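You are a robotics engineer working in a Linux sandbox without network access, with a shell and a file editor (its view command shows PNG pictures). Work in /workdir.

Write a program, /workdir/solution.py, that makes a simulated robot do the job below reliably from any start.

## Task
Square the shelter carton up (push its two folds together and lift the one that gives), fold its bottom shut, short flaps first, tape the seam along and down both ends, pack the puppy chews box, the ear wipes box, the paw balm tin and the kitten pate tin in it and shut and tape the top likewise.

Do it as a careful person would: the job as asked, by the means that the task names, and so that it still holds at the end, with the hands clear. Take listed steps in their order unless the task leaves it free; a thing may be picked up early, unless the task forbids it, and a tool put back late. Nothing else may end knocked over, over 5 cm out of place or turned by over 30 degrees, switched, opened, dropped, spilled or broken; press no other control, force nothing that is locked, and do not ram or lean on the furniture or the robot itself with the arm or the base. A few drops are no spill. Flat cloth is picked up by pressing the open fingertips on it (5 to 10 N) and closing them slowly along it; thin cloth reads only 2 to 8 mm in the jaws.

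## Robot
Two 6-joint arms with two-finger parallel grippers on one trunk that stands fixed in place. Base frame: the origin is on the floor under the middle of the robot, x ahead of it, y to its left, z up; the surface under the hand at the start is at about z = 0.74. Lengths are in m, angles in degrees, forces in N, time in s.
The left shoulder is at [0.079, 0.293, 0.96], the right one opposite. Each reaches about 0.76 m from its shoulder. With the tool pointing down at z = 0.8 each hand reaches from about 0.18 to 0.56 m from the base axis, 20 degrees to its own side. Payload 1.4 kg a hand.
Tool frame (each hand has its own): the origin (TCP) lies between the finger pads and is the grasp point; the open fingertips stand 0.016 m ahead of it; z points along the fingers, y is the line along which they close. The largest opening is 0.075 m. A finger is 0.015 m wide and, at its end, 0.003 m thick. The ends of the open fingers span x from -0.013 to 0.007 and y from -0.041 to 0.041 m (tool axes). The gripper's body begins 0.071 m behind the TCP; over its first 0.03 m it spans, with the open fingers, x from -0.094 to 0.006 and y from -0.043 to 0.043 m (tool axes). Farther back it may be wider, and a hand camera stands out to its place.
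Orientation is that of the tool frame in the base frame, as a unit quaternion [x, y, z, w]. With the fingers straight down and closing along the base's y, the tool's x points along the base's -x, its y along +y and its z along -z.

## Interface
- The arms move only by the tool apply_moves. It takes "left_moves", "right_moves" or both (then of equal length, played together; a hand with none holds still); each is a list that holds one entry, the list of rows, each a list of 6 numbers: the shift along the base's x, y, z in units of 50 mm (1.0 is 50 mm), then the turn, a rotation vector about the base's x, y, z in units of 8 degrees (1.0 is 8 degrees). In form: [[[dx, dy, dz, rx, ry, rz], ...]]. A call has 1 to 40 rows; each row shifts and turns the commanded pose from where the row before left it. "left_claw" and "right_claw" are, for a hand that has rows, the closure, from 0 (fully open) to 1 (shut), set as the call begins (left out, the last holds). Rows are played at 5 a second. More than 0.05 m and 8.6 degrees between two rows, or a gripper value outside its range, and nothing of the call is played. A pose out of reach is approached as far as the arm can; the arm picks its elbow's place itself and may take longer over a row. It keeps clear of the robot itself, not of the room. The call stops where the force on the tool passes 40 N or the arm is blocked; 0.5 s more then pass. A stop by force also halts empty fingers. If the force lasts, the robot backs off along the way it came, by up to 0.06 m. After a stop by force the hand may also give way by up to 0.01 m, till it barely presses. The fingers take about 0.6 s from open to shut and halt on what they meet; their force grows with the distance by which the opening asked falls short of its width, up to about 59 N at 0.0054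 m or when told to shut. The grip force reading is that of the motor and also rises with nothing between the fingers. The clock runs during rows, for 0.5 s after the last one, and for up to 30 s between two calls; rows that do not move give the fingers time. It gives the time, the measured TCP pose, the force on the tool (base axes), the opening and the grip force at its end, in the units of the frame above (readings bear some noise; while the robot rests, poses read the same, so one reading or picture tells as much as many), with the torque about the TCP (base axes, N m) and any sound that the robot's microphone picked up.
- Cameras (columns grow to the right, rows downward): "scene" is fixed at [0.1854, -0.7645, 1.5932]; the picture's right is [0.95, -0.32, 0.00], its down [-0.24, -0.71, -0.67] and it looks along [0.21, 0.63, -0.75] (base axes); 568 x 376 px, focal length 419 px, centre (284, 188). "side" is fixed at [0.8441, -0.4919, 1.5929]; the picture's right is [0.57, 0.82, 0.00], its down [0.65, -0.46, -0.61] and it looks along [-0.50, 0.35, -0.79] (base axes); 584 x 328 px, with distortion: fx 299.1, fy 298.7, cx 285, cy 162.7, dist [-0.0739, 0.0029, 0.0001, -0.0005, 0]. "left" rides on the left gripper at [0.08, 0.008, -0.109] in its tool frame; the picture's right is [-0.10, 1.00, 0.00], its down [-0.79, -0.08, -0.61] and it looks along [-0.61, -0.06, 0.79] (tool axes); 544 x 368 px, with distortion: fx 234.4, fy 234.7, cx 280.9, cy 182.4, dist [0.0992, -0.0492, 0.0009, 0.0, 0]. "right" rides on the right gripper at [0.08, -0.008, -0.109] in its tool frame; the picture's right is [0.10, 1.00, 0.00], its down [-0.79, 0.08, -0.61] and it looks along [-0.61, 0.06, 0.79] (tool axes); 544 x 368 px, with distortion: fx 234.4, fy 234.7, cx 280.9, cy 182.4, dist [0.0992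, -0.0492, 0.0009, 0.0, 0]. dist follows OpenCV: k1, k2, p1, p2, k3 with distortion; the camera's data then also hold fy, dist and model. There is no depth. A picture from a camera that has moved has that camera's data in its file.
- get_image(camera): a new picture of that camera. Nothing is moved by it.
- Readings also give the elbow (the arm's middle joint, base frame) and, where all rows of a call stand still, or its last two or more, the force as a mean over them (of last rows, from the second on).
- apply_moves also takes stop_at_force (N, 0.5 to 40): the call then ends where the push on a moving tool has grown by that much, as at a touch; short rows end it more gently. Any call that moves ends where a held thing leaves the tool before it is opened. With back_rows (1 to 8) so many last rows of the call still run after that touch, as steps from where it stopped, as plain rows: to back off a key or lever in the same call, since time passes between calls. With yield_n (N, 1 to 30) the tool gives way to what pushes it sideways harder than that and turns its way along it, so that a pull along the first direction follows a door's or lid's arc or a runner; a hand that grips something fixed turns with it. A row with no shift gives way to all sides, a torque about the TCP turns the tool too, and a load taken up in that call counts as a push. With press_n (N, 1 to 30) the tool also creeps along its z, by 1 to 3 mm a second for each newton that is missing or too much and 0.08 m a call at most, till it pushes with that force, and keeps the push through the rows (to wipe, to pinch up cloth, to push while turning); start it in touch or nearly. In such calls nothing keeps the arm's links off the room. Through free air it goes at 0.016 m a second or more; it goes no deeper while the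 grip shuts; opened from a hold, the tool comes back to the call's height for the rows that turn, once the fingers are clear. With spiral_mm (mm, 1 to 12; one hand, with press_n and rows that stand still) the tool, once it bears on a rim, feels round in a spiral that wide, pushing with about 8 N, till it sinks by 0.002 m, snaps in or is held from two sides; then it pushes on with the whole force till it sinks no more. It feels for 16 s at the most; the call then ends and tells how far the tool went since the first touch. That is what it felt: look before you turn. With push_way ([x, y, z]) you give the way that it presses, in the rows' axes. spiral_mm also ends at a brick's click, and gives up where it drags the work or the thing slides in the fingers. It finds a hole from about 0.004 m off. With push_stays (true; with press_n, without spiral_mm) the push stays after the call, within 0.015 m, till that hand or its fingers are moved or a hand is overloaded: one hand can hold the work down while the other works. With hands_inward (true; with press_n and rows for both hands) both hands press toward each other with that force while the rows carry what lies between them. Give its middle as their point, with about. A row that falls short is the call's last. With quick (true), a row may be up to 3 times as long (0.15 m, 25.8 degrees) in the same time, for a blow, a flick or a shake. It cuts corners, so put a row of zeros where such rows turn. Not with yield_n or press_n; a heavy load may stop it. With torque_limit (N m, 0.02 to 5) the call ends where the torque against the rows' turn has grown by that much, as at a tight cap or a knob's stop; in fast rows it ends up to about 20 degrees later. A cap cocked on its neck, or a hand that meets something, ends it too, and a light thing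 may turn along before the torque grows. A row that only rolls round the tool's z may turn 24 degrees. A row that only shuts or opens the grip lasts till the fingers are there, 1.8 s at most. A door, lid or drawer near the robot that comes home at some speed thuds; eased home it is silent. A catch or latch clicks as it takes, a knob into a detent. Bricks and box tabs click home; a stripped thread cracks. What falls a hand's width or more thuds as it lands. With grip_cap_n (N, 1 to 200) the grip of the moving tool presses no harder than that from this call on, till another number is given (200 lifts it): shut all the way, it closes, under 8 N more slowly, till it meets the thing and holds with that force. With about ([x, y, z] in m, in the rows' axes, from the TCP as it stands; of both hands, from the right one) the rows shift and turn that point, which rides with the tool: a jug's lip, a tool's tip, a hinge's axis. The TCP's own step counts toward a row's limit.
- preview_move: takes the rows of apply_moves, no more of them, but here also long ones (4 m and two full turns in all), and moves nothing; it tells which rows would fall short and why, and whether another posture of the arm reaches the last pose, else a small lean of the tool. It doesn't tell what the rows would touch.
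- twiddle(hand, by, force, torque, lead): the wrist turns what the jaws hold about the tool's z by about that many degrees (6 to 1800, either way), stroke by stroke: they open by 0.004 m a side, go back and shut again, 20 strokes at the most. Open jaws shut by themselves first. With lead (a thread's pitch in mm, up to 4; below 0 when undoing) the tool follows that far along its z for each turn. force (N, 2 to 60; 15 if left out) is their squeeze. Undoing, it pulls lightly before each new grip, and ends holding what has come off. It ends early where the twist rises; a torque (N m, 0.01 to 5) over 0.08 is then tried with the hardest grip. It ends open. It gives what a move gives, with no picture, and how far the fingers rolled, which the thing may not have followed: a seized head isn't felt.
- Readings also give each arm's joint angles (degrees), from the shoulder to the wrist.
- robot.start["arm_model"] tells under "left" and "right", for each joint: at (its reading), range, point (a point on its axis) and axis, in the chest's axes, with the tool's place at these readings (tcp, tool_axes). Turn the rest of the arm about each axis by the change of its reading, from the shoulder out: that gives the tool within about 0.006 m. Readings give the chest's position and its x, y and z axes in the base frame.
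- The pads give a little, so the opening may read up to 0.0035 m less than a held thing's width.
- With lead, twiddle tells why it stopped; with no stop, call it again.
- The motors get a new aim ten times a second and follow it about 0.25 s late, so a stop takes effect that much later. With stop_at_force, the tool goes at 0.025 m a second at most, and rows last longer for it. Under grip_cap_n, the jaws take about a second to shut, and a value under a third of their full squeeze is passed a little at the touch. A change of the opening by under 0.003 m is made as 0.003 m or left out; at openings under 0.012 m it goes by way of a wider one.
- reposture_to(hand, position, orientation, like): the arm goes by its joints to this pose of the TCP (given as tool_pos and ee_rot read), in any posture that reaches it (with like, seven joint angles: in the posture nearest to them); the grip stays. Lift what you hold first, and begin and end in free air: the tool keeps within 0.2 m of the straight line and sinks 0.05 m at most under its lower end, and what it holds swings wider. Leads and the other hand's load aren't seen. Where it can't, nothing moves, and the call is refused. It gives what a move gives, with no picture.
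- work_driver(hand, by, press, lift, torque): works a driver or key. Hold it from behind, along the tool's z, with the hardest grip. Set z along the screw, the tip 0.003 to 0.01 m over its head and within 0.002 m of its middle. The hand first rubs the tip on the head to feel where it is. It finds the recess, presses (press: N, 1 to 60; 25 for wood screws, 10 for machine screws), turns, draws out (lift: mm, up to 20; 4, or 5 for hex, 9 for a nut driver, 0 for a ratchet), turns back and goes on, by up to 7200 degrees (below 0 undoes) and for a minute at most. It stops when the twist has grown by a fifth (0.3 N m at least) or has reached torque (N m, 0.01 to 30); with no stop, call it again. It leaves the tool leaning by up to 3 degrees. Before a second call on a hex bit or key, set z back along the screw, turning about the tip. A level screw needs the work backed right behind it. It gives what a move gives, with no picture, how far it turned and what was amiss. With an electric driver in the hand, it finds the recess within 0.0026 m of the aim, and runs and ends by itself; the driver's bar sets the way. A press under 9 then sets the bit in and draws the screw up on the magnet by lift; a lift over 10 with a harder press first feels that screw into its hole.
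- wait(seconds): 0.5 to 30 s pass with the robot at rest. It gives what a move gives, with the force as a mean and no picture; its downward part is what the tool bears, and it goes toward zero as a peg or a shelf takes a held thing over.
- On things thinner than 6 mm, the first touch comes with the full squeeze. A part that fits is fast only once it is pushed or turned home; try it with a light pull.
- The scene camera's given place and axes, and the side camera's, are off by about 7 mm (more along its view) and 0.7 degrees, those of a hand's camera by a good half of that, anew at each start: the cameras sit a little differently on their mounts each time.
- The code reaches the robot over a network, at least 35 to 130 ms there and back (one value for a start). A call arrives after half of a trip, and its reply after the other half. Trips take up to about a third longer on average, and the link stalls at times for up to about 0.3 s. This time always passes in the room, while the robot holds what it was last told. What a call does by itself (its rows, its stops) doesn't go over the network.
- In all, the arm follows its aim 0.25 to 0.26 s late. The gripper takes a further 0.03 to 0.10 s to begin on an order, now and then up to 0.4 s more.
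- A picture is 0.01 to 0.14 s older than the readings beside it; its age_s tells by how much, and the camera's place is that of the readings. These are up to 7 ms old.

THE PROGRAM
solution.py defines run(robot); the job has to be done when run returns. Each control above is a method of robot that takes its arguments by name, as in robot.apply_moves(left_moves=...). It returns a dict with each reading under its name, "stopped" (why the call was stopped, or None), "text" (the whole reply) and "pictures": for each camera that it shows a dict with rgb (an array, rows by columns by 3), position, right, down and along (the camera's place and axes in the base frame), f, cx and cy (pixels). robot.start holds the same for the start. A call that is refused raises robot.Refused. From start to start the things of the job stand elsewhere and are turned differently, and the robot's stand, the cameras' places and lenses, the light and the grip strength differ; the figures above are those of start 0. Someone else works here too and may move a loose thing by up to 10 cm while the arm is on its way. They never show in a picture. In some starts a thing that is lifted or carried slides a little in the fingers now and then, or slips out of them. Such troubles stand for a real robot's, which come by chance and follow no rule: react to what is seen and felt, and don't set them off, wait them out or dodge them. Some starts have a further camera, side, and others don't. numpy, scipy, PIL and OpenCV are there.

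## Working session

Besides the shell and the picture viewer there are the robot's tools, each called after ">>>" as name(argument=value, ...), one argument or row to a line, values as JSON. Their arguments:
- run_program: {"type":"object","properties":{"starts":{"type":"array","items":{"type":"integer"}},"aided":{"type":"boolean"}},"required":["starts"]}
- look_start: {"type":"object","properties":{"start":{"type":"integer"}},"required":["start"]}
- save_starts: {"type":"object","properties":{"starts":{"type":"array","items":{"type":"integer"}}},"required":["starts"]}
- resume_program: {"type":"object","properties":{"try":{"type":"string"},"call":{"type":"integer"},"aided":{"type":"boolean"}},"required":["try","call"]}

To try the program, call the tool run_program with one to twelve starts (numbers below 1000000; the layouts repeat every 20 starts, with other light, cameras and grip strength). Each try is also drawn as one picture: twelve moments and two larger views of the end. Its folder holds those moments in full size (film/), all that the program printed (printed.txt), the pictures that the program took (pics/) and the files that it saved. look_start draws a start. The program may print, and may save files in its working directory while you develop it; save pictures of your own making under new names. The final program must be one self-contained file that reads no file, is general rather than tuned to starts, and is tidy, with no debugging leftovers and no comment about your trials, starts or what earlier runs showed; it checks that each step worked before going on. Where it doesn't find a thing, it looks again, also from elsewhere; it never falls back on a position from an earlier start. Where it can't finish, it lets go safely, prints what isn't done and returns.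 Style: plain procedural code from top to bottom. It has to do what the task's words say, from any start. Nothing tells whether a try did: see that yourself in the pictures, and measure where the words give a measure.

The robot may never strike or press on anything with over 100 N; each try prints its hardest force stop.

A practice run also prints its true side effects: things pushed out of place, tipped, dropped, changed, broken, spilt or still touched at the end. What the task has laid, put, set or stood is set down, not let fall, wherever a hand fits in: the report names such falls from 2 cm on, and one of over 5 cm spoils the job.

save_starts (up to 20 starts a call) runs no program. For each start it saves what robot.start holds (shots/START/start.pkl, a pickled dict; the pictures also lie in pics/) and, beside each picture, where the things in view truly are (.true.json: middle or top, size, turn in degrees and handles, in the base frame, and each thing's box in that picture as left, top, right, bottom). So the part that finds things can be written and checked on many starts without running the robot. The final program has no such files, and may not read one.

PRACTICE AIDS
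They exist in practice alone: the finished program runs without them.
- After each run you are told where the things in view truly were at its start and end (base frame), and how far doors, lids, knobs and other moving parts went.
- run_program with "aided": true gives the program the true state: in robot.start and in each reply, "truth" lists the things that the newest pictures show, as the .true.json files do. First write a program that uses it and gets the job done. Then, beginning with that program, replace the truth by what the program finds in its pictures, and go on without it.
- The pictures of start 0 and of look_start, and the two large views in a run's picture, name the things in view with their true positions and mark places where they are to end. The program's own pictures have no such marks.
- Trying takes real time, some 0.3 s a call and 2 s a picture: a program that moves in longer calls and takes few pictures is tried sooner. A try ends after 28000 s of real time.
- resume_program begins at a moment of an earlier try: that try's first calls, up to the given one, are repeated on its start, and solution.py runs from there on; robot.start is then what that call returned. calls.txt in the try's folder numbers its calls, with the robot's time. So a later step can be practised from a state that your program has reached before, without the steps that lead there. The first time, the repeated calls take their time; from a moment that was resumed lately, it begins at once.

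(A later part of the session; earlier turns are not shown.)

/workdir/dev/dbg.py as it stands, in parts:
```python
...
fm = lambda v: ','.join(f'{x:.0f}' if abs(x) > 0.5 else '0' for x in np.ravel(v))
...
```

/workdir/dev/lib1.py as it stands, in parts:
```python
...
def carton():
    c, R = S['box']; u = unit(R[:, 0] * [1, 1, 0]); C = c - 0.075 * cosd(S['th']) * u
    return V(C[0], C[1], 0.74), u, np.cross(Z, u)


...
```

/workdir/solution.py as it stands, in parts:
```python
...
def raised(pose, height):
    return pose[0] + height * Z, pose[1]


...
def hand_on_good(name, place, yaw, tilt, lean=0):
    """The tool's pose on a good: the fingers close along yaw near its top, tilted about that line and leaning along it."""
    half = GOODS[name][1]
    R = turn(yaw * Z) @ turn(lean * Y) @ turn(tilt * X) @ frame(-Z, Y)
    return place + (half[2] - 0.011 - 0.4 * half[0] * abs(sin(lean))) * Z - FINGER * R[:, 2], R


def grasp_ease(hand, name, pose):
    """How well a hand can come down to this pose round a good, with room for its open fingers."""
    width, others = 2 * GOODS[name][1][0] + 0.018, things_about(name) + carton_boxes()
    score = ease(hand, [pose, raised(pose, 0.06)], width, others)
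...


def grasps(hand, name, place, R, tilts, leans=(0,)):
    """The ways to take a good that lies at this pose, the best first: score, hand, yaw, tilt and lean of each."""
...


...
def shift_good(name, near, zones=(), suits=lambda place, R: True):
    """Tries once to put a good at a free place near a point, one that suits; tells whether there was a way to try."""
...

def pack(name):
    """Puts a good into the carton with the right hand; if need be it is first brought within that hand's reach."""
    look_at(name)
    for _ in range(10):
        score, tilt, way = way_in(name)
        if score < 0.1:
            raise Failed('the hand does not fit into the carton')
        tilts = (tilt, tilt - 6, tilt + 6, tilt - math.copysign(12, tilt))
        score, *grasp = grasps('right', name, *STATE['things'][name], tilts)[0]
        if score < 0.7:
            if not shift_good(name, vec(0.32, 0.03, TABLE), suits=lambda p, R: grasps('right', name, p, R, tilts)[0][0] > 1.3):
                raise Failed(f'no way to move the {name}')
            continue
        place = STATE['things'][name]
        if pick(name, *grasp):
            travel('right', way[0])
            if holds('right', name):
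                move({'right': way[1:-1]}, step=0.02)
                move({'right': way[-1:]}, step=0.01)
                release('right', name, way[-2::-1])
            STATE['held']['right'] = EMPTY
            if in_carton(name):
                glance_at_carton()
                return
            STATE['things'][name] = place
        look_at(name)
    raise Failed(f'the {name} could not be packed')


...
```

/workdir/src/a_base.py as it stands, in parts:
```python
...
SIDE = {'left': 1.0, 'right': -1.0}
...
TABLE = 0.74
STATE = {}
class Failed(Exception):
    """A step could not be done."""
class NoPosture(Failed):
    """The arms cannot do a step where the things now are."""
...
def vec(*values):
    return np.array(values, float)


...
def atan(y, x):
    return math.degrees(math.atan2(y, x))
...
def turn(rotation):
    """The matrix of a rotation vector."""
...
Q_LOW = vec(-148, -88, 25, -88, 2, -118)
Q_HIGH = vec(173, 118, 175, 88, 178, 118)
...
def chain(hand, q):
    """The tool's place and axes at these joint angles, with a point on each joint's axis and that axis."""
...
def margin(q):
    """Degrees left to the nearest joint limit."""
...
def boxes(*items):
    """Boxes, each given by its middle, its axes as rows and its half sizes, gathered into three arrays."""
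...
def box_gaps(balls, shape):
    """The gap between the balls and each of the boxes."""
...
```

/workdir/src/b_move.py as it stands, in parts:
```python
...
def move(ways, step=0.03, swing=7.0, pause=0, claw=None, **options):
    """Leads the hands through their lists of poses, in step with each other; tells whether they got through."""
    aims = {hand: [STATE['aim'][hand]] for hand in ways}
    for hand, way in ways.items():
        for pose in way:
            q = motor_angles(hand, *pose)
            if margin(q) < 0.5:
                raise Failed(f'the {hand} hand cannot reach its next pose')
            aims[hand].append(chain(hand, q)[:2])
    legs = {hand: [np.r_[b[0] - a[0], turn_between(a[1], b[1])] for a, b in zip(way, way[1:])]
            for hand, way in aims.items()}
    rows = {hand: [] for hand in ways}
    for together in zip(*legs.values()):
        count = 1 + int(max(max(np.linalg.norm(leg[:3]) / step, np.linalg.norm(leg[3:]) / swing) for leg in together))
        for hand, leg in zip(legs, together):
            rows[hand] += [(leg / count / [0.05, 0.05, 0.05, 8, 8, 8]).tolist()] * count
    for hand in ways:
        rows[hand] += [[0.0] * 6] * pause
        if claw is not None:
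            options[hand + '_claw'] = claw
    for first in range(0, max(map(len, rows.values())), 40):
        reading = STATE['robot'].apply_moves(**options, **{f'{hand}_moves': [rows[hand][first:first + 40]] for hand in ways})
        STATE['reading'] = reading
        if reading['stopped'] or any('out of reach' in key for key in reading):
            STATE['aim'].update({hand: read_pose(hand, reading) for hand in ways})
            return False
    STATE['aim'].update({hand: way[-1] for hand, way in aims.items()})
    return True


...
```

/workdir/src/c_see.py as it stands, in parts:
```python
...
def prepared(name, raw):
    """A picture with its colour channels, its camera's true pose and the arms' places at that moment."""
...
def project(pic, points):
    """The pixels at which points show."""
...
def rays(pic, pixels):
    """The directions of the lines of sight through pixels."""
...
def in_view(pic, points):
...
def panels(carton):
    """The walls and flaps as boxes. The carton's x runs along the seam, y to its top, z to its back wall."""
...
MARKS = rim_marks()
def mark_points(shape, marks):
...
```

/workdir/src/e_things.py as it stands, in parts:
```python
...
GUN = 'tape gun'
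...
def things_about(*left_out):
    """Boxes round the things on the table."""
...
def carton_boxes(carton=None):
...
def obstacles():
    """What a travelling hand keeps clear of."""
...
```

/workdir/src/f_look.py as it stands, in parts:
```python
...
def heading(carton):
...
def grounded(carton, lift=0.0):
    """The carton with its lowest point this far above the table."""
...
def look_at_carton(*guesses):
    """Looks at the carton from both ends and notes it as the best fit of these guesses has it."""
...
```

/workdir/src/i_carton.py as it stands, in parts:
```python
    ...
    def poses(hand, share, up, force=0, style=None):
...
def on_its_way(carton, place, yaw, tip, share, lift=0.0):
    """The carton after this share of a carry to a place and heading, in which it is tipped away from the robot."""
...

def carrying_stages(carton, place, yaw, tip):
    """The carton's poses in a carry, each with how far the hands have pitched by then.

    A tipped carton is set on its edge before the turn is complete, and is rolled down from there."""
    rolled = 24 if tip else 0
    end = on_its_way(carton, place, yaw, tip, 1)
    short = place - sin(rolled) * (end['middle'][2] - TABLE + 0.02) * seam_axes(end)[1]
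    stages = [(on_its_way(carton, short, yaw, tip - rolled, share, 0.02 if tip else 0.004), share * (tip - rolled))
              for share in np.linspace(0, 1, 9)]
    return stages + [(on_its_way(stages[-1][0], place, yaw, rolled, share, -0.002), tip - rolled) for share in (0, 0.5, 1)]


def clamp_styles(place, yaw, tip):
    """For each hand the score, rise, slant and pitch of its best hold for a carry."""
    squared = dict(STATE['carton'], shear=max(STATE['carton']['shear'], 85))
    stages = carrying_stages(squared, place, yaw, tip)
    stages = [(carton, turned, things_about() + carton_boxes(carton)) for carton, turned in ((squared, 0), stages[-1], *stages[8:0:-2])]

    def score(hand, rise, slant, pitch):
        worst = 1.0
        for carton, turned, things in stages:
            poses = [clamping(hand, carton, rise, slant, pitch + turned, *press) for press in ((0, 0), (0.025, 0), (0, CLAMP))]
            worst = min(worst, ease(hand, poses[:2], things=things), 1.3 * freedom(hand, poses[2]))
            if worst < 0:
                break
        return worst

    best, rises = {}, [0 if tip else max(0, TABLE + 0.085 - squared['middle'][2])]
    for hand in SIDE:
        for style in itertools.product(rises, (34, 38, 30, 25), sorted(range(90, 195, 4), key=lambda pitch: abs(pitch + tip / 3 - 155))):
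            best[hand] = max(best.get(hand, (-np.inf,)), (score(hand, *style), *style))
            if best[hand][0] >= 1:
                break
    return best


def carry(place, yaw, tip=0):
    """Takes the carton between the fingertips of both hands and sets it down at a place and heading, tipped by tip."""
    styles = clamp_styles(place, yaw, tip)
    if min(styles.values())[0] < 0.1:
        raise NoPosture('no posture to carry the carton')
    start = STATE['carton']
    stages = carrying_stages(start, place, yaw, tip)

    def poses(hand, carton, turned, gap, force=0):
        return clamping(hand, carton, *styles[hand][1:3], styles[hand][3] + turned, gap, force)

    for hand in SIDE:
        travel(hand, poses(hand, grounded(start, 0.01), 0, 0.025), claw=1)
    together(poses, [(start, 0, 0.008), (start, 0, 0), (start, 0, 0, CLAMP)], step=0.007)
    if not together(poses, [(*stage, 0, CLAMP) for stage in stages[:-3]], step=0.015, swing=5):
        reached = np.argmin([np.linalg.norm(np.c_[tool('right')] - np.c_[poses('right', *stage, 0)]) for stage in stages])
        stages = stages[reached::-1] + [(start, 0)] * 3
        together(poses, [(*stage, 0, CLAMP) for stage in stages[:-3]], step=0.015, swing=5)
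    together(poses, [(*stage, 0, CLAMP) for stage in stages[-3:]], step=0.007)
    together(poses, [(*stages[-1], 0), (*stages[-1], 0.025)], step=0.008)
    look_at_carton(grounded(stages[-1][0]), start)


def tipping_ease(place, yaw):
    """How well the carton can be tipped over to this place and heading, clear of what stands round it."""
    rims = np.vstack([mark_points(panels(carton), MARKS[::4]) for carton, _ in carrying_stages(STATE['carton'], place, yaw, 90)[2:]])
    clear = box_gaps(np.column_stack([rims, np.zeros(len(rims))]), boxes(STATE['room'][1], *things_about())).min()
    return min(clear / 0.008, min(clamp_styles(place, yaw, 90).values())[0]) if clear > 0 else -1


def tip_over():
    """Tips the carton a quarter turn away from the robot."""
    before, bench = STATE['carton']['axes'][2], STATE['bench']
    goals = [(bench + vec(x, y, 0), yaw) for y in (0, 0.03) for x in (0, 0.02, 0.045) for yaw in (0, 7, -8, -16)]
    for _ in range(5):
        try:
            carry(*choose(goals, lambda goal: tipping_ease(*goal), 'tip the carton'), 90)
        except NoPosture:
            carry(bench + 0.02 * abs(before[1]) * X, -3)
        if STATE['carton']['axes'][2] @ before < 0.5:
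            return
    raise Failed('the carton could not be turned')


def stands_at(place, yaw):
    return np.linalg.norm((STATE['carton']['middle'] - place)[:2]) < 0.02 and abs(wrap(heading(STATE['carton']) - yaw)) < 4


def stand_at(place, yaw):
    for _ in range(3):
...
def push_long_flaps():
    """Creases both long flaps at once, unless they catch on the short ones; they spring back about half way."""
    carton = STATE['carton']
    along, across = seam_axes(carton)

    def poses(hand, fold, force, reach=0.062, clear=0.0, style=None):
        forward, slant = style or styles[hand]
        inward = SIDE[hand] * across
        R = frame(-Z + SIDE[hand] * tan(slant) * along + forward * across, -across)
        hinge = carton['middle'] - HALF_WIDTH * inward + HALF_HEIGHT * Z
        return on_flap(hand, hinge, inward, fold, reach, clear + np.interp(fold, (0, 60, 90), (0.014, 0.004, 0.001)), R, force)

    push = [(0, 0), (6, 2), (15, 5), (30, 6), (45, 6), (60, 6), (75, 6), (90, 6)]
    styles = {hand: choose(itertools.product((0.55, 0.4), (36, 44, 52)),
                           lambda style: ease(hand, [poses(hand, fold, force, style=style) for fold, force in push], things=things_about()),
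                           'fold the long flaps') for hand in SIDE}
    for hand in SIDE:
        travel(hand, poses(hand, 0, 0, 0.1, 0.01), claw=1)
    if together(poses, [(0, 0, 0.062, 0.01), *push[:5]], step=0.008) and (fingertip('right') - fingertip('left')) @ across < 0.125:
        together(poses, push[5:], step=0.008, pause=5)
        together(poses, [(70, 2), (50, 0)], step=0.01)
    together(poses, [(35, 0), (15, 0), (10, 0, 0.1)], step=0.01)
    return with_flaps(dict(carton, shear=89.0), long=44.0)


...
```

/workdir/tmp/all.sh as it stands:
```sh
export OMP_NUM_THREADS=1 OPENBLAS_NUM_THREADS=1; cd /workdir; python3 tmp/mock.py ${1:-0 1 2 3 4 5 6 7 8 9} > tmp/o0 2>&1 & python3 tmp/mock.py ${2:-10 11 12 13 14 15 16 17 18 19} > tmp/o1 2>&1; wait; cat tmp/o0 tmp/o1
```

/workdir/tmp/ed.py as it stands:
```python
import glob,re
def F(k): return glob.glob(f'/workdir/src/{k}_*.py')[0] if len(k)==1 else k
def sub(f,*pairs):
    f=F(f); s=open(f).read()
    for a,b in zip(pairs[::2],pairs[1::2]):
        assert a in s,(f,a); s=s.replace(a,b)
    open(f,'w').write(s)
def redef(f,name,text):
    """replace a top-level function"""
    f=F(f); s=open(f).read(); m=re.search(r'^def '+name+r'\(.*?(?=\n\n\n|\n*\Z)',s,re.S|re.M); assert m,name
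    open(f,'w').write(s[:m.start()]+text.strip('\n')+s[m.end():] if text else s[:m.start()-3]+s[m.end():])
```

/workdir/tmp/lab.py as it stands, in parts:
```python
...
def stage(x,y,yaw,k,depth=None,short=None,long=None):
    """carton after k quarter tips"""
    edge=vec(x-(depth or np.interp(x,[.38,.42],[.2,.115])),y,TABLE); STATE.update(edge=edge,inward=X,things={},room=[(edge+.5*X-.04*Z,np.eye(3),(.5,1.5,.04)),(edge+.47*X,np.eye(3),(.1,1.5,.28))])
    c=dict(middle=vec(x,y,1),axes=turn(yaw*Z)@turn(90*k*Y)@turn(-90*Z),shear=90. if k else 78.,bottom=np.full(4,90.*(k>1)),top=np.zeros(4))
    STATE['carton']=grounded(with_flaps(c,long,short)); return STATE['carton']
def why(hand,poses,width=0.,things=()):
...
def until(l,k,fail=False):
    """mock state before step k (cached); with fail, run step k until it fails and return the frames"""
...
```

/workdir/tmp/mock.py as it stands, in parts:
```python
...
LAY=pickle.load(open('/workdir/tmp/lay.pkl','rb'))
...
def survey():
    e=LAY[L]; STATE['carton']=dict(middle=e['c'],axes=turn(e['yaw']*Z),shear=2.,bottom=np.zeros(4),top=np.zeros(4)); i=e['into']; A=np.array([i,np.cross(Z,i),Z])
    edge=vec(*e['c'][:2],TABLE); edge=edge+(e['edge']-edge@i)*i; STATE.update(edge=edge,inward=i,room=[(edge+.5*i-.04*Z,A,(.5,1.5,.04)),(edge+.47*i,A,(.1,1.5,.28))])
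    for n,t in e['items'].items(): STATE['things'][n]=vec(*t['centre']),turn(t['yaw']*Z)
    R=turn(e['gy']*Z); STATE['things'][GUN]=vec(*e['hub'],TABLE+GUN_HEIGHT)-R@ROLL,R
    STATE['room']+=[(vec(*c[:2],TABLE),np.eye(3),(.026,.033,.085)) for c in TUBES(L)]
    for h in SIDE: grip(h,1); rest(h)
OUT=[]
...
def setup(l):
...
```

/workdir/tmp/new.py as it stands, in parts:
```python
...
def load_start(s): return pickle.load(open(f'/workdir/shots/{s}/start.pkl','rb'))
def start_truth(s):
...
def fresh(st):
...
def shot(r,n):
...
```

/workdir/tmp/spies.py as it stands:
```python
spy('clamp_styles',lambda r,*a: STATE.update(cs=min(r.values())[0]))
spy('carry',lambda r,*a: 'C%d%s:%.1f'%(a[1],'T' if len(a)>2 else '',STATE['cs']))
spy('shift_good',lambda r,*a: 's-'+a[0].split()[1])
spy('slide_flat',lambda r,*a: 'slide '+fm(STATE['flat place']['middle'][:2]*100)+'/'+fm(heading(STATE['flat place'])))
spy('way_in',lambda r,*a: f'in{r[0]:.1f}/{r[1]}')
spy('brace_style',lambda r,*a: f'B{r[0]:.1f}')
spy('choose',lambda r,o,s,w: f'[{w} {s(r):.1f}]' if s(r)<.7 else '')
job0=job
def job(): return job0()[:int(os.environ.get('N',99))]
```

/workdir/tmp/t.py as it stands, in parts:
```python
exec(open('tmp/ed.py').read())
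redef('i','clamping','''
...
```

```bash
cd /workdir; cat > tmp/e1.py <<'E'
exec(open('tmp/ed.py').read())
sub('i','''def carrying_stages(carton, place, yaw, tip):
    """The carton's poses in a carry, each with how far the hands have pitched by then.

    A tipped carton is set on its edge before the turn is complete, and is rolled down from there."""
    rolled = 24 if tip else 0
''','''def carrying_stages(carton, place, yaw, rolled):
    """The carton's poses in a carry, each with how far the hands have pitched by then.

    With rolled it is tipped a quarter turn: it is set on its edge that many degrees early and is rolled down from there."""
    tip = 90 if rolled else 0
''',"def clamp_styles(place, yaw, tip):","def clamp_styles(place, yaw, rolled):","carrying_stages(squared, place, yaw, tip)","carrying_stages(squared, place, yaw, rolled)",
"[0 if tip else max","[0 if rolled else max","abs(pitch + tip / 3 - 155)","abs(pitch - (125 if rolled else 155))",
'''def carry(place, yaw, tip=0):
    """Takes the carton between the fingertips of both hands and sets it down at a place and heading, tipped by tip."""
    styles = clamp_styles(place, yaw, tip)''','''def carry(place, yaw, rolled=0):
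    """Takes the carton between the fingertips of both hands and sets it down at a place and heading."""
    styles = clamp_styles(place, yaw, rolled)''',"carrying_stages(start, place, yaw, tip)","carrying_stages(start, place, yaw, rolled)",
"def tipping_ease(place, yaw):","def tipping_ease(place, yaw, rolled):","place, yaw, 90)[2:]","place, yaw, rolled)[2:]","clamp_styles(place, yaw, 90)","clamp_styles(place, yaw, rolled)",
"goals = [(bench + vec(x, y, 0), yaw) for y in (0, 0.03) for x in (0, 0.02, 0.045) for yaw in (0, 7, -8, -16)]","goals = [(bench + x * X, yaw, rolled) for x in (0, 0.02) for rolled in (24, 34) for yaw in (0, 7, -8, -16)]",
"'tip the carton'), 90)","'tip the carton'))")
E
python3 tmp/e1.py; cat > tmp/t1.py <<'E'
exec(open('tmp/lab.py').read())
for l in (26,28,46):
  setup(l)
  for k in (0,1,2):
    o=f'{l} k{k}'
    for y0,y1,r in ((-3,0,24),(5,-8,24),(-3,0,34),(0,-8,34),(-3,0,42)):
        c=stage(.355,-.17,y0,k,depth=.215); s=clamp_styles(vec(.355,-.17,TABLE),y1,r)
        o+=f" | {s['left'][0]:.1f} {s['right'][0]:.1f}"
    print(o)
for l in (27,47):
  setup(l)
  for x in (.46,.475,.495):
   for y in (-.17,-.11):
    o=f'{l} {x} {y}'
    for f,a in ((push_short_flaps,(160,2)),(push_long_flaps,())):
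        OUT.clear(); stage(x,y,0,1,short=85. if not a else None); sc=[]
        def choose(op,s,w): op=list(op); v=[s(e) for e in op]; sc.append(f'{max(v):.1f}{op[int(np.argmax(v))]}'); return op[int(np.argmax(v))]
        def travel(*a,**k): raise Failed('x')
        try: f(*a)
        except Failed: o+=' | '+' '.join(sc)
    print(o)
E
python3 tmp/t1.py
```

```text
26 k0 | 1.0 -0.0 | -0.1 1.0 | 1.0 -0.0 | 0.8 1.0 | 1.0 -0.0
26 k1 | 1.0 0.7 | 0.6 1.0 | 1.0 1.0 | 1.0 1.0 | 1.0 1.0
26 k2 | 1.0 -0.0 | -0.0 1.0 | 1.0 -0.0 | 0.4 0.8 | 1.0 -0.0
28 k0 | 1.0 -0.0 | -0.1 1.0 | 1.0 -0.0 | 1.0 1.0 | 1.0 0.3
28 k1 | 1.0 0.9 | 1.0 1.0 | 1.0 1.0 | 1.0 1.0 | 1.0 1.0
28 k2 | 1.0 -0.1 | -0.1 1.0 | 1.0 -0.1 | 0.7 1.0 | 1.0 -0.1
46 k0 | 1.0 -0.0 | -0.0 1.0 | 1.0 -0.0 | 0.9 1.0 | 1.0 0.1
46 k1 | 1.0 0.6 | 0.7 1.0 | 1.0 1.0 | 1.0 1.0 | 1.0 0.9
46 k2 | 1.0 -0.0 | -0.0 1.0 | 1.0 -0.0 | 0.5 0.9 | 1.0 -0.0
27 0.46 -0.17 | 1.2(0.3, 42) 1.4(0.3, 42) | 4.3(0.55, 52) 4.3(0.55, 44)
27 0.46 -0.11 | 1.5(0.15, 42) 1.4(0.15, 42) | 4.7(0.55, 44) 4.5(0.55, 36)
27 0.475 -0.17 | 0.9(0.45, 42) 1.4(0.3, 42) | 4.1(0.55, 52) 3.6(0.55, 36)
27 0.475 -0.11 | 1.5(0.15, 42) 1.4(0.15, 42) | 4.5(0.55, 44) 3.8(0.55, 52)
27 0.495 -0.17 | 0.9(0.6, 42) 1.4(0.3, 42) | 3.9(0.55, 52) 1.9(0.55, 36)
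27 0.495 -0.11 | 1.2(0.3, 42) 1.3(0.3, 42) | 4.4(0.55, 44) 2.0(0.55, 52)
47 0.46 -0.17 | 1.0(0.45, 42) 1.4(0.3, 42) | 4.2(0.55, 52) 4.3(0.55, 44)
47 0.46 -0.11 | 1.5(0.15, 42) 1.4(0.15, 42) | 4.6(0.55, 44) 4.5(0.55, 36)
47 0.475 -0.17 | 1.0(0.45, 42) 1.4(0.3, 42) | 4.0(0.55, 52) 3.6(0.55, 36)
47 0.475 -0.11 | 1.2(0.15, 42) 1.4(0.15, 42) | 4.4(0.55, 44) 3.8(0.55, 52)
47 0.495 -0.17 | 0.9(0.6, 42) 1.4(0.3, 42) | 3.8(0.55, 52) 1.9(0.55, 36)
47 0.495 -0.11 | 1.2(0.3, 42) 1.3(0.3, 42) | 4.2(0.55, 44) 2.0(0.55, 52)
```

```bash
cd /workdir; cat > tmp/e1.py <<'E'
exec(open('tmp/ed.py').read())
sub('b','''            if margin(q) < 0.5:
                raise Failed(f'the {hand} hand cannot reach its next pose')
            aims[hand].append(chain(hand, q)[:2])''','''            if margin(q) < -15:
                raise NoPosture(f'the {hand} hand cannot reach its next pose')
            aims[hand].append(chain(hand, np.clip(q, Q_LOW + 0.5, Q_HIGH - 0.5))[:2])''')
sub('i',"def clamp_styles(place, yaw, rolled):","def clamp_styles(start, place, yaw, rolled):",
"squared = dict(STATE['carton'], shear=max(STATE['carton']['shear'], 85))\n    stages = carrying_stages(squared,","stages = carrying_stages(squared(start),",
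"((squared, 0), stages[-1]","((squared(start), 0), stages[-1]",
'''def carrying_stages(''','''def squared(carton):
    return dict(carton, shear=max(carton['shear'], 85))


def carrying_stages(''',
'''    styles = clamp_styles(place, yaw, rolled)
    if min(styles.values())[0] < 0.1:
        raise NoPosture('no posture to carry the carton')
    start = STATE['carton']
''','''    start = STATE['carton']
    styles = clamp_styles(start, place, yaw, rolled)
    if min(styles.values())[0] < 0.1:
        raise NoPosture('no posture to carry the carton')
''',"look_at_carton(grounded(stages[-1][0]), start)","look_at_carton(grounded(squared(stages[-1][0])), start)",
"push = [(0, 0), (6, 2), (15, 5),","push = [(0, 0, 0.1, 0.01), (0, 0, 0.062, 0.01), (0, 0), (6, 2), (15, 5),",
"[poses(hand, fold, force, style=style) for fold, force in push], things=things_about())","[poses(hand, *step, style=style) for step in push], things=things_about())",
"travel(hand, poses(hand, 0, 0, 0.1, 0.01), claw=1)","travel(hand, poses(hand, *push[0]), claw=1)","[(0, 0, 0.062, 0.01), *push[:5]]","push[:7]","push[5:]","push[7:]",
"itertools.product((0.55, 0.4), (36, 44, 52))","itertools.product((0.55, 0.4, 0.7), (36, 44, 52))")
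redef('i','tipping_ease','''def carrying_ease(start, place, yaw, rolled=0):
    """How well the carton can be carried to this place and heading, clear of what stands round it."""
    rims = np.vstack([mark_points(panels(carton), MARKS[::4]) for carton, _ in carrying_stages(start, place, yaw, rolled)[2:]])
    clear = box_gaps(np.column_stack([rims, np.zeros(len(rims))]), boxes(STATE['room'][1], *things_about())).min()
    return min(clear / 0.008, min(clamp_styles(start, place, yaw, rolled).values())[0]) if clear > 0 else -1
''')
redef('i','tip_over','''def tip_over():
    """Tips the carton a quarter turn away from the robot; if need be it is first put where the hands can do that."""
    before, bench = STATE['carton']['axes'][2], STATE['bench']
    goals = [(bench, yaw, rolled) for rolled in (24, 34) for yaw in (0, 7, -8, -16)]
    starts = [(bench + vec(x, y, 0), yaw) for x, y in ((0, 0), (0.015, 0), (-0.02, 0), (0, 0.03)) for yaw in (-3, 2, 7, -10)]

    def from_there(start):
        there = on_its_way(STATE['carton'], *start, 0, 1)
        return min(carrying_ease(STATE['carton'], *start), 1.6 * max(carrying_ease(there, *goal) for goal in goals[4:]))

    for _ in range(6):
        try:
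            carry(*choose(goals, lambda goal: carrying_ease(STATE['carton'], *goal), 'tip the carton'))
        except NoPosture:
            carry(*choose(starts, from_there, 'tip the carton'))
        if STATE['carton']['axes'][2] @ before < 0.5:
            return
    raise Failed('the carton could not be turned')
''')
E
python3 tmp/e1.py; time sh tmp/all.sh "21 26 27 28 41 46 47" "48 22 49 32 38 39 61"
```

```text
Traceback (most recent call last):
  File "<string>", line 249, in tip_over
  File "/workdir/tmp/mock.py", line 52, in g
    r=f(*a,**k); t=show(r,*a)
  File "<string>", line 116, in choose
NoPosture: no posture to tip the carton

During handling of the above exception, another exception occurred:

Traceback (most recent call last):
  File "/workdir/tmp/mock.py", line 68, in <module>
    try: f()
         ~^^
  File "<string>", line 251, in tip_over
  File "/workdir/tmp/mock.py", line 52, in g
    r=f(*a,**k); t=show(r,*a)
  File "<string>", line 110, in choose
  File "<string>", line 245, in from_there
  File "<string>", line 234, in carrying_ease
  File "/workdir/tmp/mock.py", line 52, in g
    r=f(*a,**k); t=show(r,*a)
  File "<string>", line 198, in clamp_styles
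TypeError: 'function' object is not subscriptable
Traceback (most recent call last):
  File "<string>", line 249, in tip_over
  File "/workdir/tmp/mock.py", line 52, in g
    r=f(*a,**k); t=show(r,*a)
  File "<string>", line 116, in choose
NoPosture: no posture to tip the carton

During handling of the above exception, another exception occurred:

Traceback (most recent call last):
  File "/workdir/tmp/mock.py", line 68, in <module>
    try: f()
         ~^^
  File "<string>", line 251, in tip_over
  File "/workdir/tmp/mock.py", line 52, in g
    r=f(*a,**k); t=show(r,*a)
  File "<string>", line 110, in choose
  File "<string>", line 245, in from_there
  File "<string>", line 234, in carrying_ease
  File "/workdir/tmp/mock.py", line 52, in g
    r=f(*a,**k); t=show(r,*a)
  File "<string>", line 198, in clamp_styles
TypeError: 'function' object is not subscriptable
real	0m12.183s
user	0m19.013s
sys	0m0.087s
```

```bash
cd /workdir; sed -i "s/squared\['middle'\]/start['middle']/" src/i_carton.py; time sh tmp/all.sh "21 26 27 28 41 46 47" "48 22 49 32 38 39 61" 2>&1 | sed 's/ in0\.[0-9]\/-*[0-9]*//g' | cut -c1-400
```

```text
21 239s 94c 25p cpu50 s-wipes s-balm s-pate slide 38,-12/-20 C2:0.8 [tip the carton 0.5] C-8T:0.5 FAIL 8 turn the seam toward the gun: no posture to carry the carton @carry:212<stand_at:264<<lambda>:17
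26 668s 241c 66p cpu45 s-chews s-pate slide 35,-12/0 [tip the carton 0.5] C-8T:0.5 C31:0.3 B1.1 C-3:1.0 C-8T:1.0 [tip the carton 0.3] C-16T:0.3 s-chews s-wipes s-balm FAIL 18 turn the seam toward the gun: no posture to carry the carton @carry:212<stand_at:264<<lambda>:17
27 850s 301c 72p cpu26 s-chews s-pate slide 49,-15/0 C0T:1.0 [fold the short flaps 0.6] C41:1.0 B0.9 C0T:1.0 C0T:1.0 s-chews s-wipes s-balm s-pate C41:1.0 B1.0
28 455s 162c 41p cpu53 s-chews s-balm s-pate s-chews s-chews s-chews s-chews s-chews slide 34,-16/0 C2:1.0 C0T:1.0 C32:1.0 B1.1 C-3:1.0 C0T:1.0 [tip the carton 0.6] C7T:0.6 s-chews FAIL 12 pack the puppy chews box: no way to move the puppy chews box @pack:150
41 240s 94c 25p cpu51 s-wipes s-balm s-pate slide 38,-12/-20 C2:0.9 [tip the carton 0.6] C-16T:0.6 FAIL 8 turn the seam toward the gun: no posture to carry the carton @carry:212<stand_at:264<<lambda>:17
46 203s 77c 21p cpu14 s-chews s-pate slide 35,-12/0 [tip the carton 0.5] C-8T:0.5 FAIL 8 turn the seam toward the gun: no posture to carry the carton @carry:212<stand_at:264<<lambda>:17
47 834s 292c 71p cpu26 s-chews slide 45,-18/-4 C0T:1.0 [fold the short flaps 0.7] C41:1.0 B0.9 C0T:1.0 C0T:1.0 s-chews s-wipes s-balm s-pate C41:1.0 B0.9
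48 454s 162c 41p cpu55 s-chews s-balm s-pate s-chews s-chews s-chews s-chews s-chews slide 34,-16/0 C2:1.0 C0T:1.0 C32:1.0 B1.1 C-3:1.0 C0T:1.0 [tip the carton 0.5] C7T:0.5 s-chews FAIL 12 pack the puppy chews box: no way to move the puppy chews box @pack:150
22 796s 284c 72p cpu24 s-chews slide 38,-22/0 C0T:1.0 C36:1.0 B1.1 C-3:1.0 C0T:1.0 C0T:1.0 s-chews s-pate C36:1.0 B1.1
49 809s 283c 70p cpu24 slide 44,-17/-4 C0T:1.0 C39:1.0 B1.1 C0T:1.0 C0T:1.0 s-chews s-wipes s-balm s-pate C39:1.0 B1.1
32 833s 285c 70p cpu23 s-chews slide 44,-20/-4 C0T:1.0 C40:1.0 B1.1 C0T:1.0 C0T:1.0 s-wipes s-balm s-pate C40:1.0 B1.1
38 401s 139c 34p cpu14 s-balm slide 41,-22/-4 C0T:1.0 C38:1.0 B1.1 C7T:1.0 C0T:1.0 s-chews FAIL 12 pack the puppy chews box: no way to move the puppy chews box @pack:150
39 824s 286c 72p cpu27 s-chews s-pate slide 39,-21/0 C0T:1.0 C37:1.0 B1.1 C-3:1.0 C0T:1.0 C0T:1.0 s-wipes C37:1.0 B1.1
61 246s 94c 25p cpu49 s-wipes s-balm s-pate slide 38,-12/-20 C2:0.8 [tip the carton 0.5] C-16T:0.5 FAIL 8 turn the seam toward the gun: no posture to carry the carton @carry:212<stand_at:264<<lambda>:17
real	4m25.775s
user	7m54.734s
sys	0m0.386s
```

```bash
cd /workdir; cat > tmp/e1.py <<'E'
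exec(open('tmp/ed.py').read())
redef('i','stand_at','''def stand_at(place, yaw):
    """Brings the carton to a place and heading, if need be in several carries."""
    for _ in range(6):
        if stands_at(place, yaw):
            return
        carton = STATE['carton']
        goals = [(place + x * X, yaw + rest * (heading(carton) - yaw)) for rest in (0, 0.4, 0.65) for x in (0, 0.012, -0.012)]
        carry(*choose(goals, lambda goal: 2 * carrying_ease(carton, *goal), 'turn the carton'))
    raise Failed('the carton could not be turned')
''')
E
python3 tmp/e1.py; cat > tmp/t1.py <<'E'
exec(open('tmp/lab.py').read())
l=int(sys.argv[1]); k=int(sys.argv[2]); fr=until(l,k,True); print(*OUT[-4:]); c=STATE['carton']; print(fm(c['middle']*1000),fm(heading(c)),'bench',fm(STATE['bench']*1000))
if fr and k==8:
    s=clamp_styles(c,STATE['bench'],STATE['slew'],0); st=carrying_stages(c,STATE['bench'],STATE['slew'],0); print(s,carrying_ease(c,STATE['bench'],STATE['slew']))
if fr and k==12:
    n='puppy chews box'; print({a.split()[1]:fm(p[:2]*1000)+'/'+fm(atan(R[1,0],R[0,0])) for a,(p,R) in STATE['things'].items()}); print(fr['shift_good']['options']); t=fr['pack']['tilts']; g=grasps('right',n,*STATE['things'][n],t)[0]; print(t,g)
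    print(why('right',[hand_on_good(n,STATE['things'][n][0],*g[2:])],.073,things_about(n)+carton_boxes()))
    g=grasps('left',n,*STATE['things'][n],(0,15,-15,30,-30))[0]; print(g,why('left',[hand_on_good(n,STATE['things'][n][0],*g[2:])],.073,things_about(n)+carton_boxes()))
E
export OMP_NUM_THREADS=1 FRESH=1; (python3 tmp/t1.py 21 8; python3 tmp/t1.py 38 12) > tmp/o0 2>&1 & (python3 tmp/t1.py 46 8;python3 tmp/t1.py 28 12 )> tmp/o1 2>&1; wait; cat tmp/o0 tmp/o1 | sed 's/np.float64//g' | cut -c1-330
```

```text
failed: no posture to carry the carton
C28:0.9 [turn the carton 0.2] C31:0.1 [turn the carton 0.2]
381,-148,866 31 bench 381,-148,740
{'left': (1.0, 0, 34, 162), 'right': ((-0.21406767823909084), 0, 25, 114)} -0.21406767823909084
failed: no way to move the puppy chews box
C7T:1.0 C0T:1.0 in0.8/24 s-chews
410,-170,794 0 bench 410,-170,740
{'chews': '490,182/55', 'wipes': '340,42/151', 'pate': '339,143/-67', 'balm': '500,60/100', 'gun': '438,-616/16'}
Traceback (most recent call last):
  File "/workdir/tmp/t1.py", line 6, in <module>
    n='puppy chews box'; print({a.split()[1]:fm(p[:2]*1000)+'/'+fm(atan(R[1,0],R[0,0])) for a,(p,R) in STATE['things'].items()}); print(fr['shift_good']['options']); t=fr['pack']['tilts']; g=grasps('right',n,*STATE['things'][n],t)[0]; print(t,g)
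                                                                                                                                        ~~^^^^^^^^^^^^^^
KeyError: 'shift_good'
[tip the carton 0.5] C-8T:0.5 C15:1.0 C31:1.0
352,-168,866 31 bench 352,-168,740
failed: no way to move the puppy chews box
[tip the carton 0.6] C7T:0.6 in0.8/24 s-chews
357,-171,794 7 bench 357,-171,740
{'chews': '199,58/163', 'wipes': '359,176/116', 'balm': '280,80/131', 'pate': '400,120/-36', 'gun': '350,-562/25'}
Traceback (most recent call last):
  File "/workdir/tmp/t1.py", line 6, in <module>
    n='puppy chews box'; print({a.split()[1]:fm(p[:2]*1000)+'/'+fm(atan(R[1,0],R[0,0])) for a,(p,R) in STATE['things'].items()}); print(fr['shift_good']['options']); t=fr['pack']['tilts']; g=grasps('right',n,*STATE['things'][n],t)[0]; print(t,g)
                                                                                                                                        ~~^^^^^^^^^^^^^^
KeyError: 'shift_good'
```

```bash
cd /workdir; cat > tmp/t1.py <<'E'
exec(open('tmp/lab.py').read())
e=LAY[1]; i=e['into']; lf=np.cross(Z,i)
for n,t in start_truth(1).items():
    c=vec(*t['centre']); d=c@i-e['edge']
    if d>.3: print(n,fm(c*1000),'d%.0f l%.0f'%(d*1000,(c-vec(.38,-.148,0))@lf*1000),fm(np.array(t['size'])*1000),t.get('yaw'))
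E
python3 tmp/t1.py; ls shots/1/pics | grep png; grep -n "def find_table" -A32 src/d_survey.py
```

```text
puppy chews box 606,-95,757 d302 l178 55,85,34 137.0
000_left.png
000_right.png
000_scene.png
000_side.png
29:def find_table(pics, near):
30-    """Finds the table's front edge before a point and notes the table and the boards on it as obstacles."""
31-    table, card, seen = top_view(pics, 0.0, 'table', 'card')
32-    distance = np.linalg.norm(GRID - near[:2], axis=2)
33-    used = (seen > 0) & (distance < 0.75) & (GRID[..., 1] > near[1] - 0.25)
34-    on_table = np.clip(table + card * (distance < 0.2), 0, 1)[used] - 0.4
35-    candidates = []
36-    for yaw in range(-55, 56):
37-        strip = ((GRID[used] - near[:2]) @ [cos(yaw), sin(yaw)] + 0.3) / CELL
38-        profile = np.bincount(np.clip(strip, 0, 60).astype(int), on_table, 61)[1:60]
39-        contrast = np.convolve(profile, np.r_[np.ones(10), -np.ones(10)], 'valid')
40-        candidates.append((contrast.max(), yaw, (contrast.argmax() + 11) * CELL - 0.3))
41-    _, yaw, offset = max(candidates)
42-    axes = turn(yaw * Z).T
43-    edge = vec(near[0], near[1], TABLE) + offset * axes[0]
44-    STATE['edge'], STATE['inward'] = edge, axes[0]
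45-    STATE['room'] = [(edge + 0.5 * axes[0] - 0.04 * Z, axes, (0.5, 1.5, 0.04)), (edge + 0.47 * axes[0], axes, (0.1, 1.5, 0.28))]
46-
47-
48-def survey_poses(hand, target, count):
49-    """Poses from which the hand's camera sees target, with postures as unlike each other as can be."""
50-    dice = np.random.default_rng(1)
51-    other, shape = body(OTHER[hand], *tool(OTHER[hand])), boxes(*obstacles())
52-    postures = []
53-    for _ in range(4000):
54-        way = unit(dice.normal(size=3))
55-        if way[2] > 0.55:
56-            pose = viewing(target + way * dice.uniform(0.26, 0.4), target, dice.normal(size=3))
57-            q = motor_angles(hand, *pose)
58-            if margin(q) > 12 and abs(q[0] - 25) < 50:
59-                balls = arm_balls(hand, *pose, 0.0)
60-                if min(box_gaps(balls, shape).min(), ball_gap(balls, other)) > 0.045 and balls[:, 2].min() > TABLE + 0.12:
61-                    postures.append(q)Traceback (most recent call last):
  File "/workdir/tmp/t1.py", line 4, in <module>
    c=vec(*t['centre']); d=c@i-e['edge']
           ~^^^^^^^^^^
KeyError: 'centre'
```

View /workdir/shots/1/pics/000_scene.png

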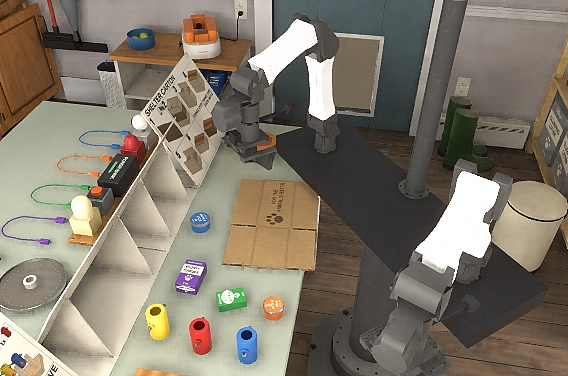

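```bash
cd /workdir; cat > tmp/t1.py <<'E'
exec(open('tmp/new.py').read())
LAY=pickle.load(open('/workdir/tmp/lay.pkl','rb')); D={}
for l in range(20):
    e=LAY[l]; i=e['into']; lf=np.cross(Z,i)
    for n,t in start_truth(l).items():
        c=vec(*(t.get('centre') or t.get('top') or [0,0,0])); d=c@i-e['edge']
        if .36<d<.62: D.setdefault(n,[]).append(f"{l}:d{d*1000:.0f} z{c[2]*1000-740:.0f} {fm(np.array(t.get('size',0))*1000)}")
for n in D: print(n,len(D[n]),D[n][:3])
out=[]
for r,n in (('062_33',298),('062_0',317)):
    p=shot(r,n); i=STATE['inward']; lf=np.cross(Z,i); im=cv2.resize(p['rgb'][...,::-1],None,fx=1.5,fy=1.5)
    for d,h,col in ((.37,0,(0,0,255)),(.42,0,(0,255,0)),(.47,0,(255,0,0))):
        P=np.array([STATE['edge']+d*i+h*Z+s*lf for s in np.arange(-.4,.6,.01)]); P=P[in_view(p,P)]
        for q in project(p,P)*1.5: cv2.circle(im,tuple(q.round().astype(int)),1,col,-1)
    out.append(im[:,:420])
cv2.imwrite('tmp/o.png',np.hstack(out))
E
python3 tmp/t1.py
```

```text
wiring chart 1 ['1:d482 z133 275,193,265']
```

View /workdir/tmp/o.png

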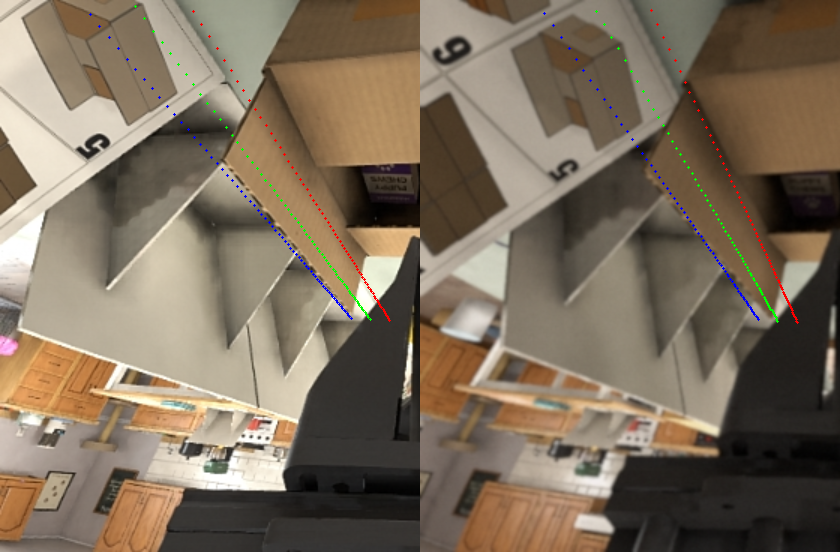

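```bash
cd /workdir; cat > tmp/t1.py <<'E'
exec(open('tmp/new.py').read())
LAY=pickle.load(open('/workdir/tmp/lay.pkl','rb')); e=LAY[1]; i=e['into']; st=load_start(1); fresh(st); p=prepared('scene',st['pictures']['scene'])
for px,h in (((141,108),.262),((186,54),.262),((197,188),0),((143,330),0),((170,262),0),((40,323),.15),((40,323),.2),((40,323),.25),((104,212),.2)):
    r=rays(p,[px])[0]; P=p['eye'][0]+r*(TABLE+h-p['eye'][0][2])/r[2]; print(px,h,'d%.0f l%.0f'%((P@i-e['edge'])*1000,P@np.cross(Z,i)*1000))
E
python3 tmp/t1.py
```

```text
(141, 108) 0.262 d522 l-93
(186, 54) 0.262 d481 l-448
(197, 188) 0 d377 l-59
(143, 330) 0 d380 l468
(170, 262) 0 d376 l252
(40, 323) 0.15 d538 l572
(40, 323) 0.2 d507 l603
(40, 323) 0.25 d475 l635
(104, 212) 0.2 d501 l283
```

```bash
cd /workdir; cat > tmp/e1.py <<'E'
exec(open('tmp/ed.py').read())
sub('d','''    STATE['edge'], STATE['inward'] = edge, axes[0]
    STATE['room'] = [(edge + 0.5 * axes[0] - 0.04 * Z, axes, (0.5, 1.5, 0.04)), (edge + 0.47 * axes[0], axes, (0.1, 1.5, 0.28))]
''','''    STATE.update(edge=edge, inward=axes[0], room=furniture(edge, axes))
''','''def find_table(pics, near):
    """Finds the table's front edge before a point and notes the table and the boards on it as obstacles."""''','''def furniture(edge, axes):
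    """Boxes for the table and for the boards that lean at the back of its work strip."""
    leaning = turn(-17 * Y) @ axes
    return [(edge + 0.5 * axes[0] - 0.04 * Z, axes, (0.5, 1.5, 0.04)), (edge + 0.368 * axes[0] + 0.1 * leaning[0], leaning, (0.1, 1.5, 0.32))]


def find_table(pics, near):
    """Finds the table's front edge before a point."""''')
sub('tmp/mock.py',"room=[(edge+.5*i-.04*Z,A,(.5,1.5,.04)),(edge+.47*i,A,(.1,1.5,.28))]","room=furniture(edge,A)")
sub('tmp/lab.py',"room=[(edge+.5*X-.04*Z,np.eye(3),(.5,1.5,.04)),(edge+.47*X,np.eye(3),(.1,1.5,.28))]","room=furniture(edge,np.eye(3))")
sub('g','''            if not shift_good(name, vec(0.32, 0.03, TABLE), suits=lambda p, R: grasps('right', name, p, R, tilts)[0][0] > 1.3):
                raise Failed(f'no way to move the {name}')
''','''            bring_within_reach(name, tilts)
''','''def pack(name):''','''def bring_within_reach(name, tilts):
    """Moves a good to where the right hand can take it, or else moves another good out of the way of that."""
    handy = vec(0.32, 0.04, TABLE)
    if shift_good(name, handy, suits=lambda p, R: grasps('right', name, p, R, tilts)[0][0] > 1.3):
        return
    zones = [(handy, np.eye(3), (0.07, 0.11, 0.1)), (STATE['things'][name][0], np.eye(3), (0.08, 0.08, 0.1))]
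    gaps = {other: box_gaps(np.r_[p, 0.04][None], boxes(*zones)).min() for other, (p, _) in STATE['things'].items() if other not in (name, GUN)}
    if not any(shift_good(other, STATE['things'][other][0], zones) for other in sorted(gaps, key=gaps.get) if gaps[other] < 0):
        raise NoPosture(f'no way to move the {name}')


def pack(name):''')
E
python3 tmp/e1.py; python3 -c "
exec(open('tmp/new.py').read()); b=boxes(furniture(vec(0,0,TABLE),np.eye(3))[1]); print([box_gaps(vec(.3,0,TABLE+h,0)[None],b) for h in (0,.1,.2)])"; time sh tmp/all.sh "21 26 28 41" "46 48 38 61" 2>&1 | sed 's/ in0\.[0-9]\/-*[0-9]*//g' | cut -c1-400
```

```text
[array([0.065]), array([0.0943]), array([0.1235])]
21 824s 292c 71p cpu39 s-wipes s-pate slide 38,-18/-20 [tip the carton 0.7] C-16T:0.7 C35:1.0 B1.1 C7T:0.8 C0T:1.0 s-chews s-wipes s-balm C35:1.0 B1.2
26 783s 276c 69p cpu30 s-chews s-pate s-chews s-chews s-chews s-chews s-chews slide 35,-12/-4 C-8T:1.0 C31:1.0 B1.1 C7T:1.0 C7T:1.0 s-wipes s-balm C31:1.0 B1.1
28 465s 172c 38p cpu25 s-balm s-pate slide 36,-16/0 C0T:1.0 C32:1.0 B1.1 C7T:0.8 C7T:0.9 s-chews s-balm s-chews s-pate s-chews s-wipes s-chews FAIL 12 pack the puppy chews box: no way to move the puppy chews box @bring_within_reach:147<pack:160
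41 831s 298c 72p cpu38 s-wipes s-balm s-pate slide 38,-16/-16 C-16T:1.0 C35:1.0 B1.1 C7T:0.8 C0T:1.0 s-chews s-wipes s-balm C35:1.0 B1.2
46 787s 276c 69p cpu31 s-chews s-pate s-chews s-chews s-chews s-chews s-chews slide 35,-12/-4 C-16T:1.0 C31:1.0 B1.1 C7T:1.0 C7T:1.0 s-wipes s-balm C31:1.0 B1.1
48 465s 172c 38p cpu22 s-balm s-pate slide 36,-16/0 C0T:1.0 C32:1.0 B1.1 C7T:1.0 [tip the carton 0.6] C7T:0.6 s-chews s-balm s-chews s-pate s-chews s-wipes s-chews FAIL 12 pack the puppy chews box: no way to move the puppy chews box @bring_within_reach:147<pack:160
38 810s 284c 70p cpu33 s-balm slide 41,-22/-4 C0T:1.0 C38:1.0 B1.1 C7T:1.0 C0T:1.0 s-chews s-wipes s-chews s-balm C38:1.0 B1.2
61 847s 301c 72p cpu38 s-wipes s-balm s-pate slide 38,-16/-16 C-16T:1.0 C35:1.0 B1.1 C7T:0.8 C0T:1.0 s-chews s-wipes s-balm C35:1.0 B1.2
real	2m12.222s
user	4m13.744s
sys	0m0.175s
```

```bash
cd /workdir; cat > tmp/t1.py <<'E'
exec(open('tmp/lab.py').read())
n='puppy chews box'
for l,k in ((26,3),(26,4),(28,3),(28,12)):
    until(l,k); print(l,k,{a.split()[1]:fm(p[:2]*1000)+'/'+fm(atan(R[1,0],R[0,0])) for a,(p,R) in STATE['things'].items()})
    for h in SIDE:
        g=grasps(h,n,*STATE['things'][n],(0,15,-15,30,-30,-42),(0,10,-10,20,-20))[0]; print('  ',h,'%.1f'%g[0],fm(g[2:]),why(h,[raised(hand_on_good(n,STATE['things'][n][0],*g[2:]),z) for z in (0,.06)],.073,things_about(n)+carton_boxes()))
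    g=grasps('left',n,*STATE['things'][n],range(-50,51,10),range(-40,41,10))[0]; print('  wide %.1f'%g[0],fm(g[2:]))
    p,R=STATE['things'][n]; o=sorted([(grasp_ease('left',n,hand_on_good(n,p,atan(R[1,0],R[0,0])+y,t,le)),y,t,le) for y in (0,180) for t in range(-50,51,10) for le in range(-40,41,10)])[::-1][:4]; print(np.round(o,1).tolist())
E
export OMP_NUM_THREADS=1 FRESH=1; python3 tmp/t1.py | cut -c1-250
```

```text
26 3 {'chews': '237,51/89', 'wipes': '400,222/-54', 'balm': '203,237/-23', 'pate': '334,127/6', 'gun': '337,-506/13'}
   left 0.9 89,30,-10 1.0 #0 box7 8mm ball -47,44,-31 | 1.3 #1 j4=77 | 2.4 #0 j4=68
   right 0.9 89,30,-10 1.0 #0 box7 8mm ball -47,44,-31 | 2.3 #1 j4=69 | 3.2 #0 trunk0 39mm ball 247,-262,-159
  wide 0.6 89,20,0
[[1.3, 0.0, 20.0, 0.0], [1.0, 0.0, 20.0, -10.0], [1.0, 0.0, 30.0, -10.0], [0.7, 0.0, 20.0, 10.0]]
26 4 {'chews': '237,51/89', 'wipes': '400,222/-54', 'balm': '203,237/-23', 'gun': '337,-506/13', 'pate': '320,120/-14'}
   left 0.7 89,30,-10 0.7 #0 box10 6mm ball -47,44,-31 | 1.3 #1 j4=77 | 2.4 #0 j4=68
   right 0.7 89,30,-10 0.7 #0 box10 6mm ball -47,44,-31 | 2.3 #1 j4=69 | 3.2 #0 trunk0 39mm ball 247,-262,-159
  wide 0.6 89,20,0
[[1.0, 0.0, 20.0, -10.0], [0.8, 0.0, 20.0, 0.0], [0.7, 0.0, 30.0, -10.0], [0.7, 0.0, 20.0, -20.0]]
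28 3 {'chews': '199,58/163', 'wipes': '359,176/116', 'balm': '311,51/-9', 'pate': '407,45/-16', 'gun': '350,-562/25'}
   left -0.2 343,-30,20 -0.7 #1 trunk0 -8mm ball -6,-39,-1 | -0.2 #0 trunk0 -2mm ball -50,-47,-48 | 2.9 #0 box6 23mm ball -1,45,-38
   right -0.2 163,15,-20 -0.6 #1 trunk0 -7mm ball 7,36,-1 | -0.2 #1 j4=90 | 0.5 #0 trunk0 5mm ball 2,44,-57
  wide 0.0 343,-50,40
[[0.2, 180.0, -50.0, 40.0], [0.0, 0.0, 10.0, -40.0], [0.0, 180.0, -10.0, 40.0], [-0.0, 0.0, 0.0, -40.0]]
28 12 {'chews': '199,58/163', 'wipes': '359,176/116', 'balm': '300,80/-109', 'pate': '400,120/-36', 'gun': '350,-562/25'}
   left -0.2 343,-30,20 -0.7 #1 trunk0 -8mm ball -6,-39,-1 | -0.2 #0 trunk0 -2mm ball -50,-47,-48 | 1.5 #0 box6 12mm ball -1,45,-38
   right -0.2 163,15,-20 -0.6 #1 trunk0 -7mm ball 7,36,-1 | -0.2 #1 j4=90 | 0.5 #0 trunk0 5mm ball 2,44,-57
  wide -0.0 163,10,10
[[-0.0, 0.0, 10.0, 10.0], [-0.1, 0.0, 40.0, 0.0], [-0.1, 0.0, 50.0, 10.0], [-0.1, 180.0, 20.0, 40.0]]
```

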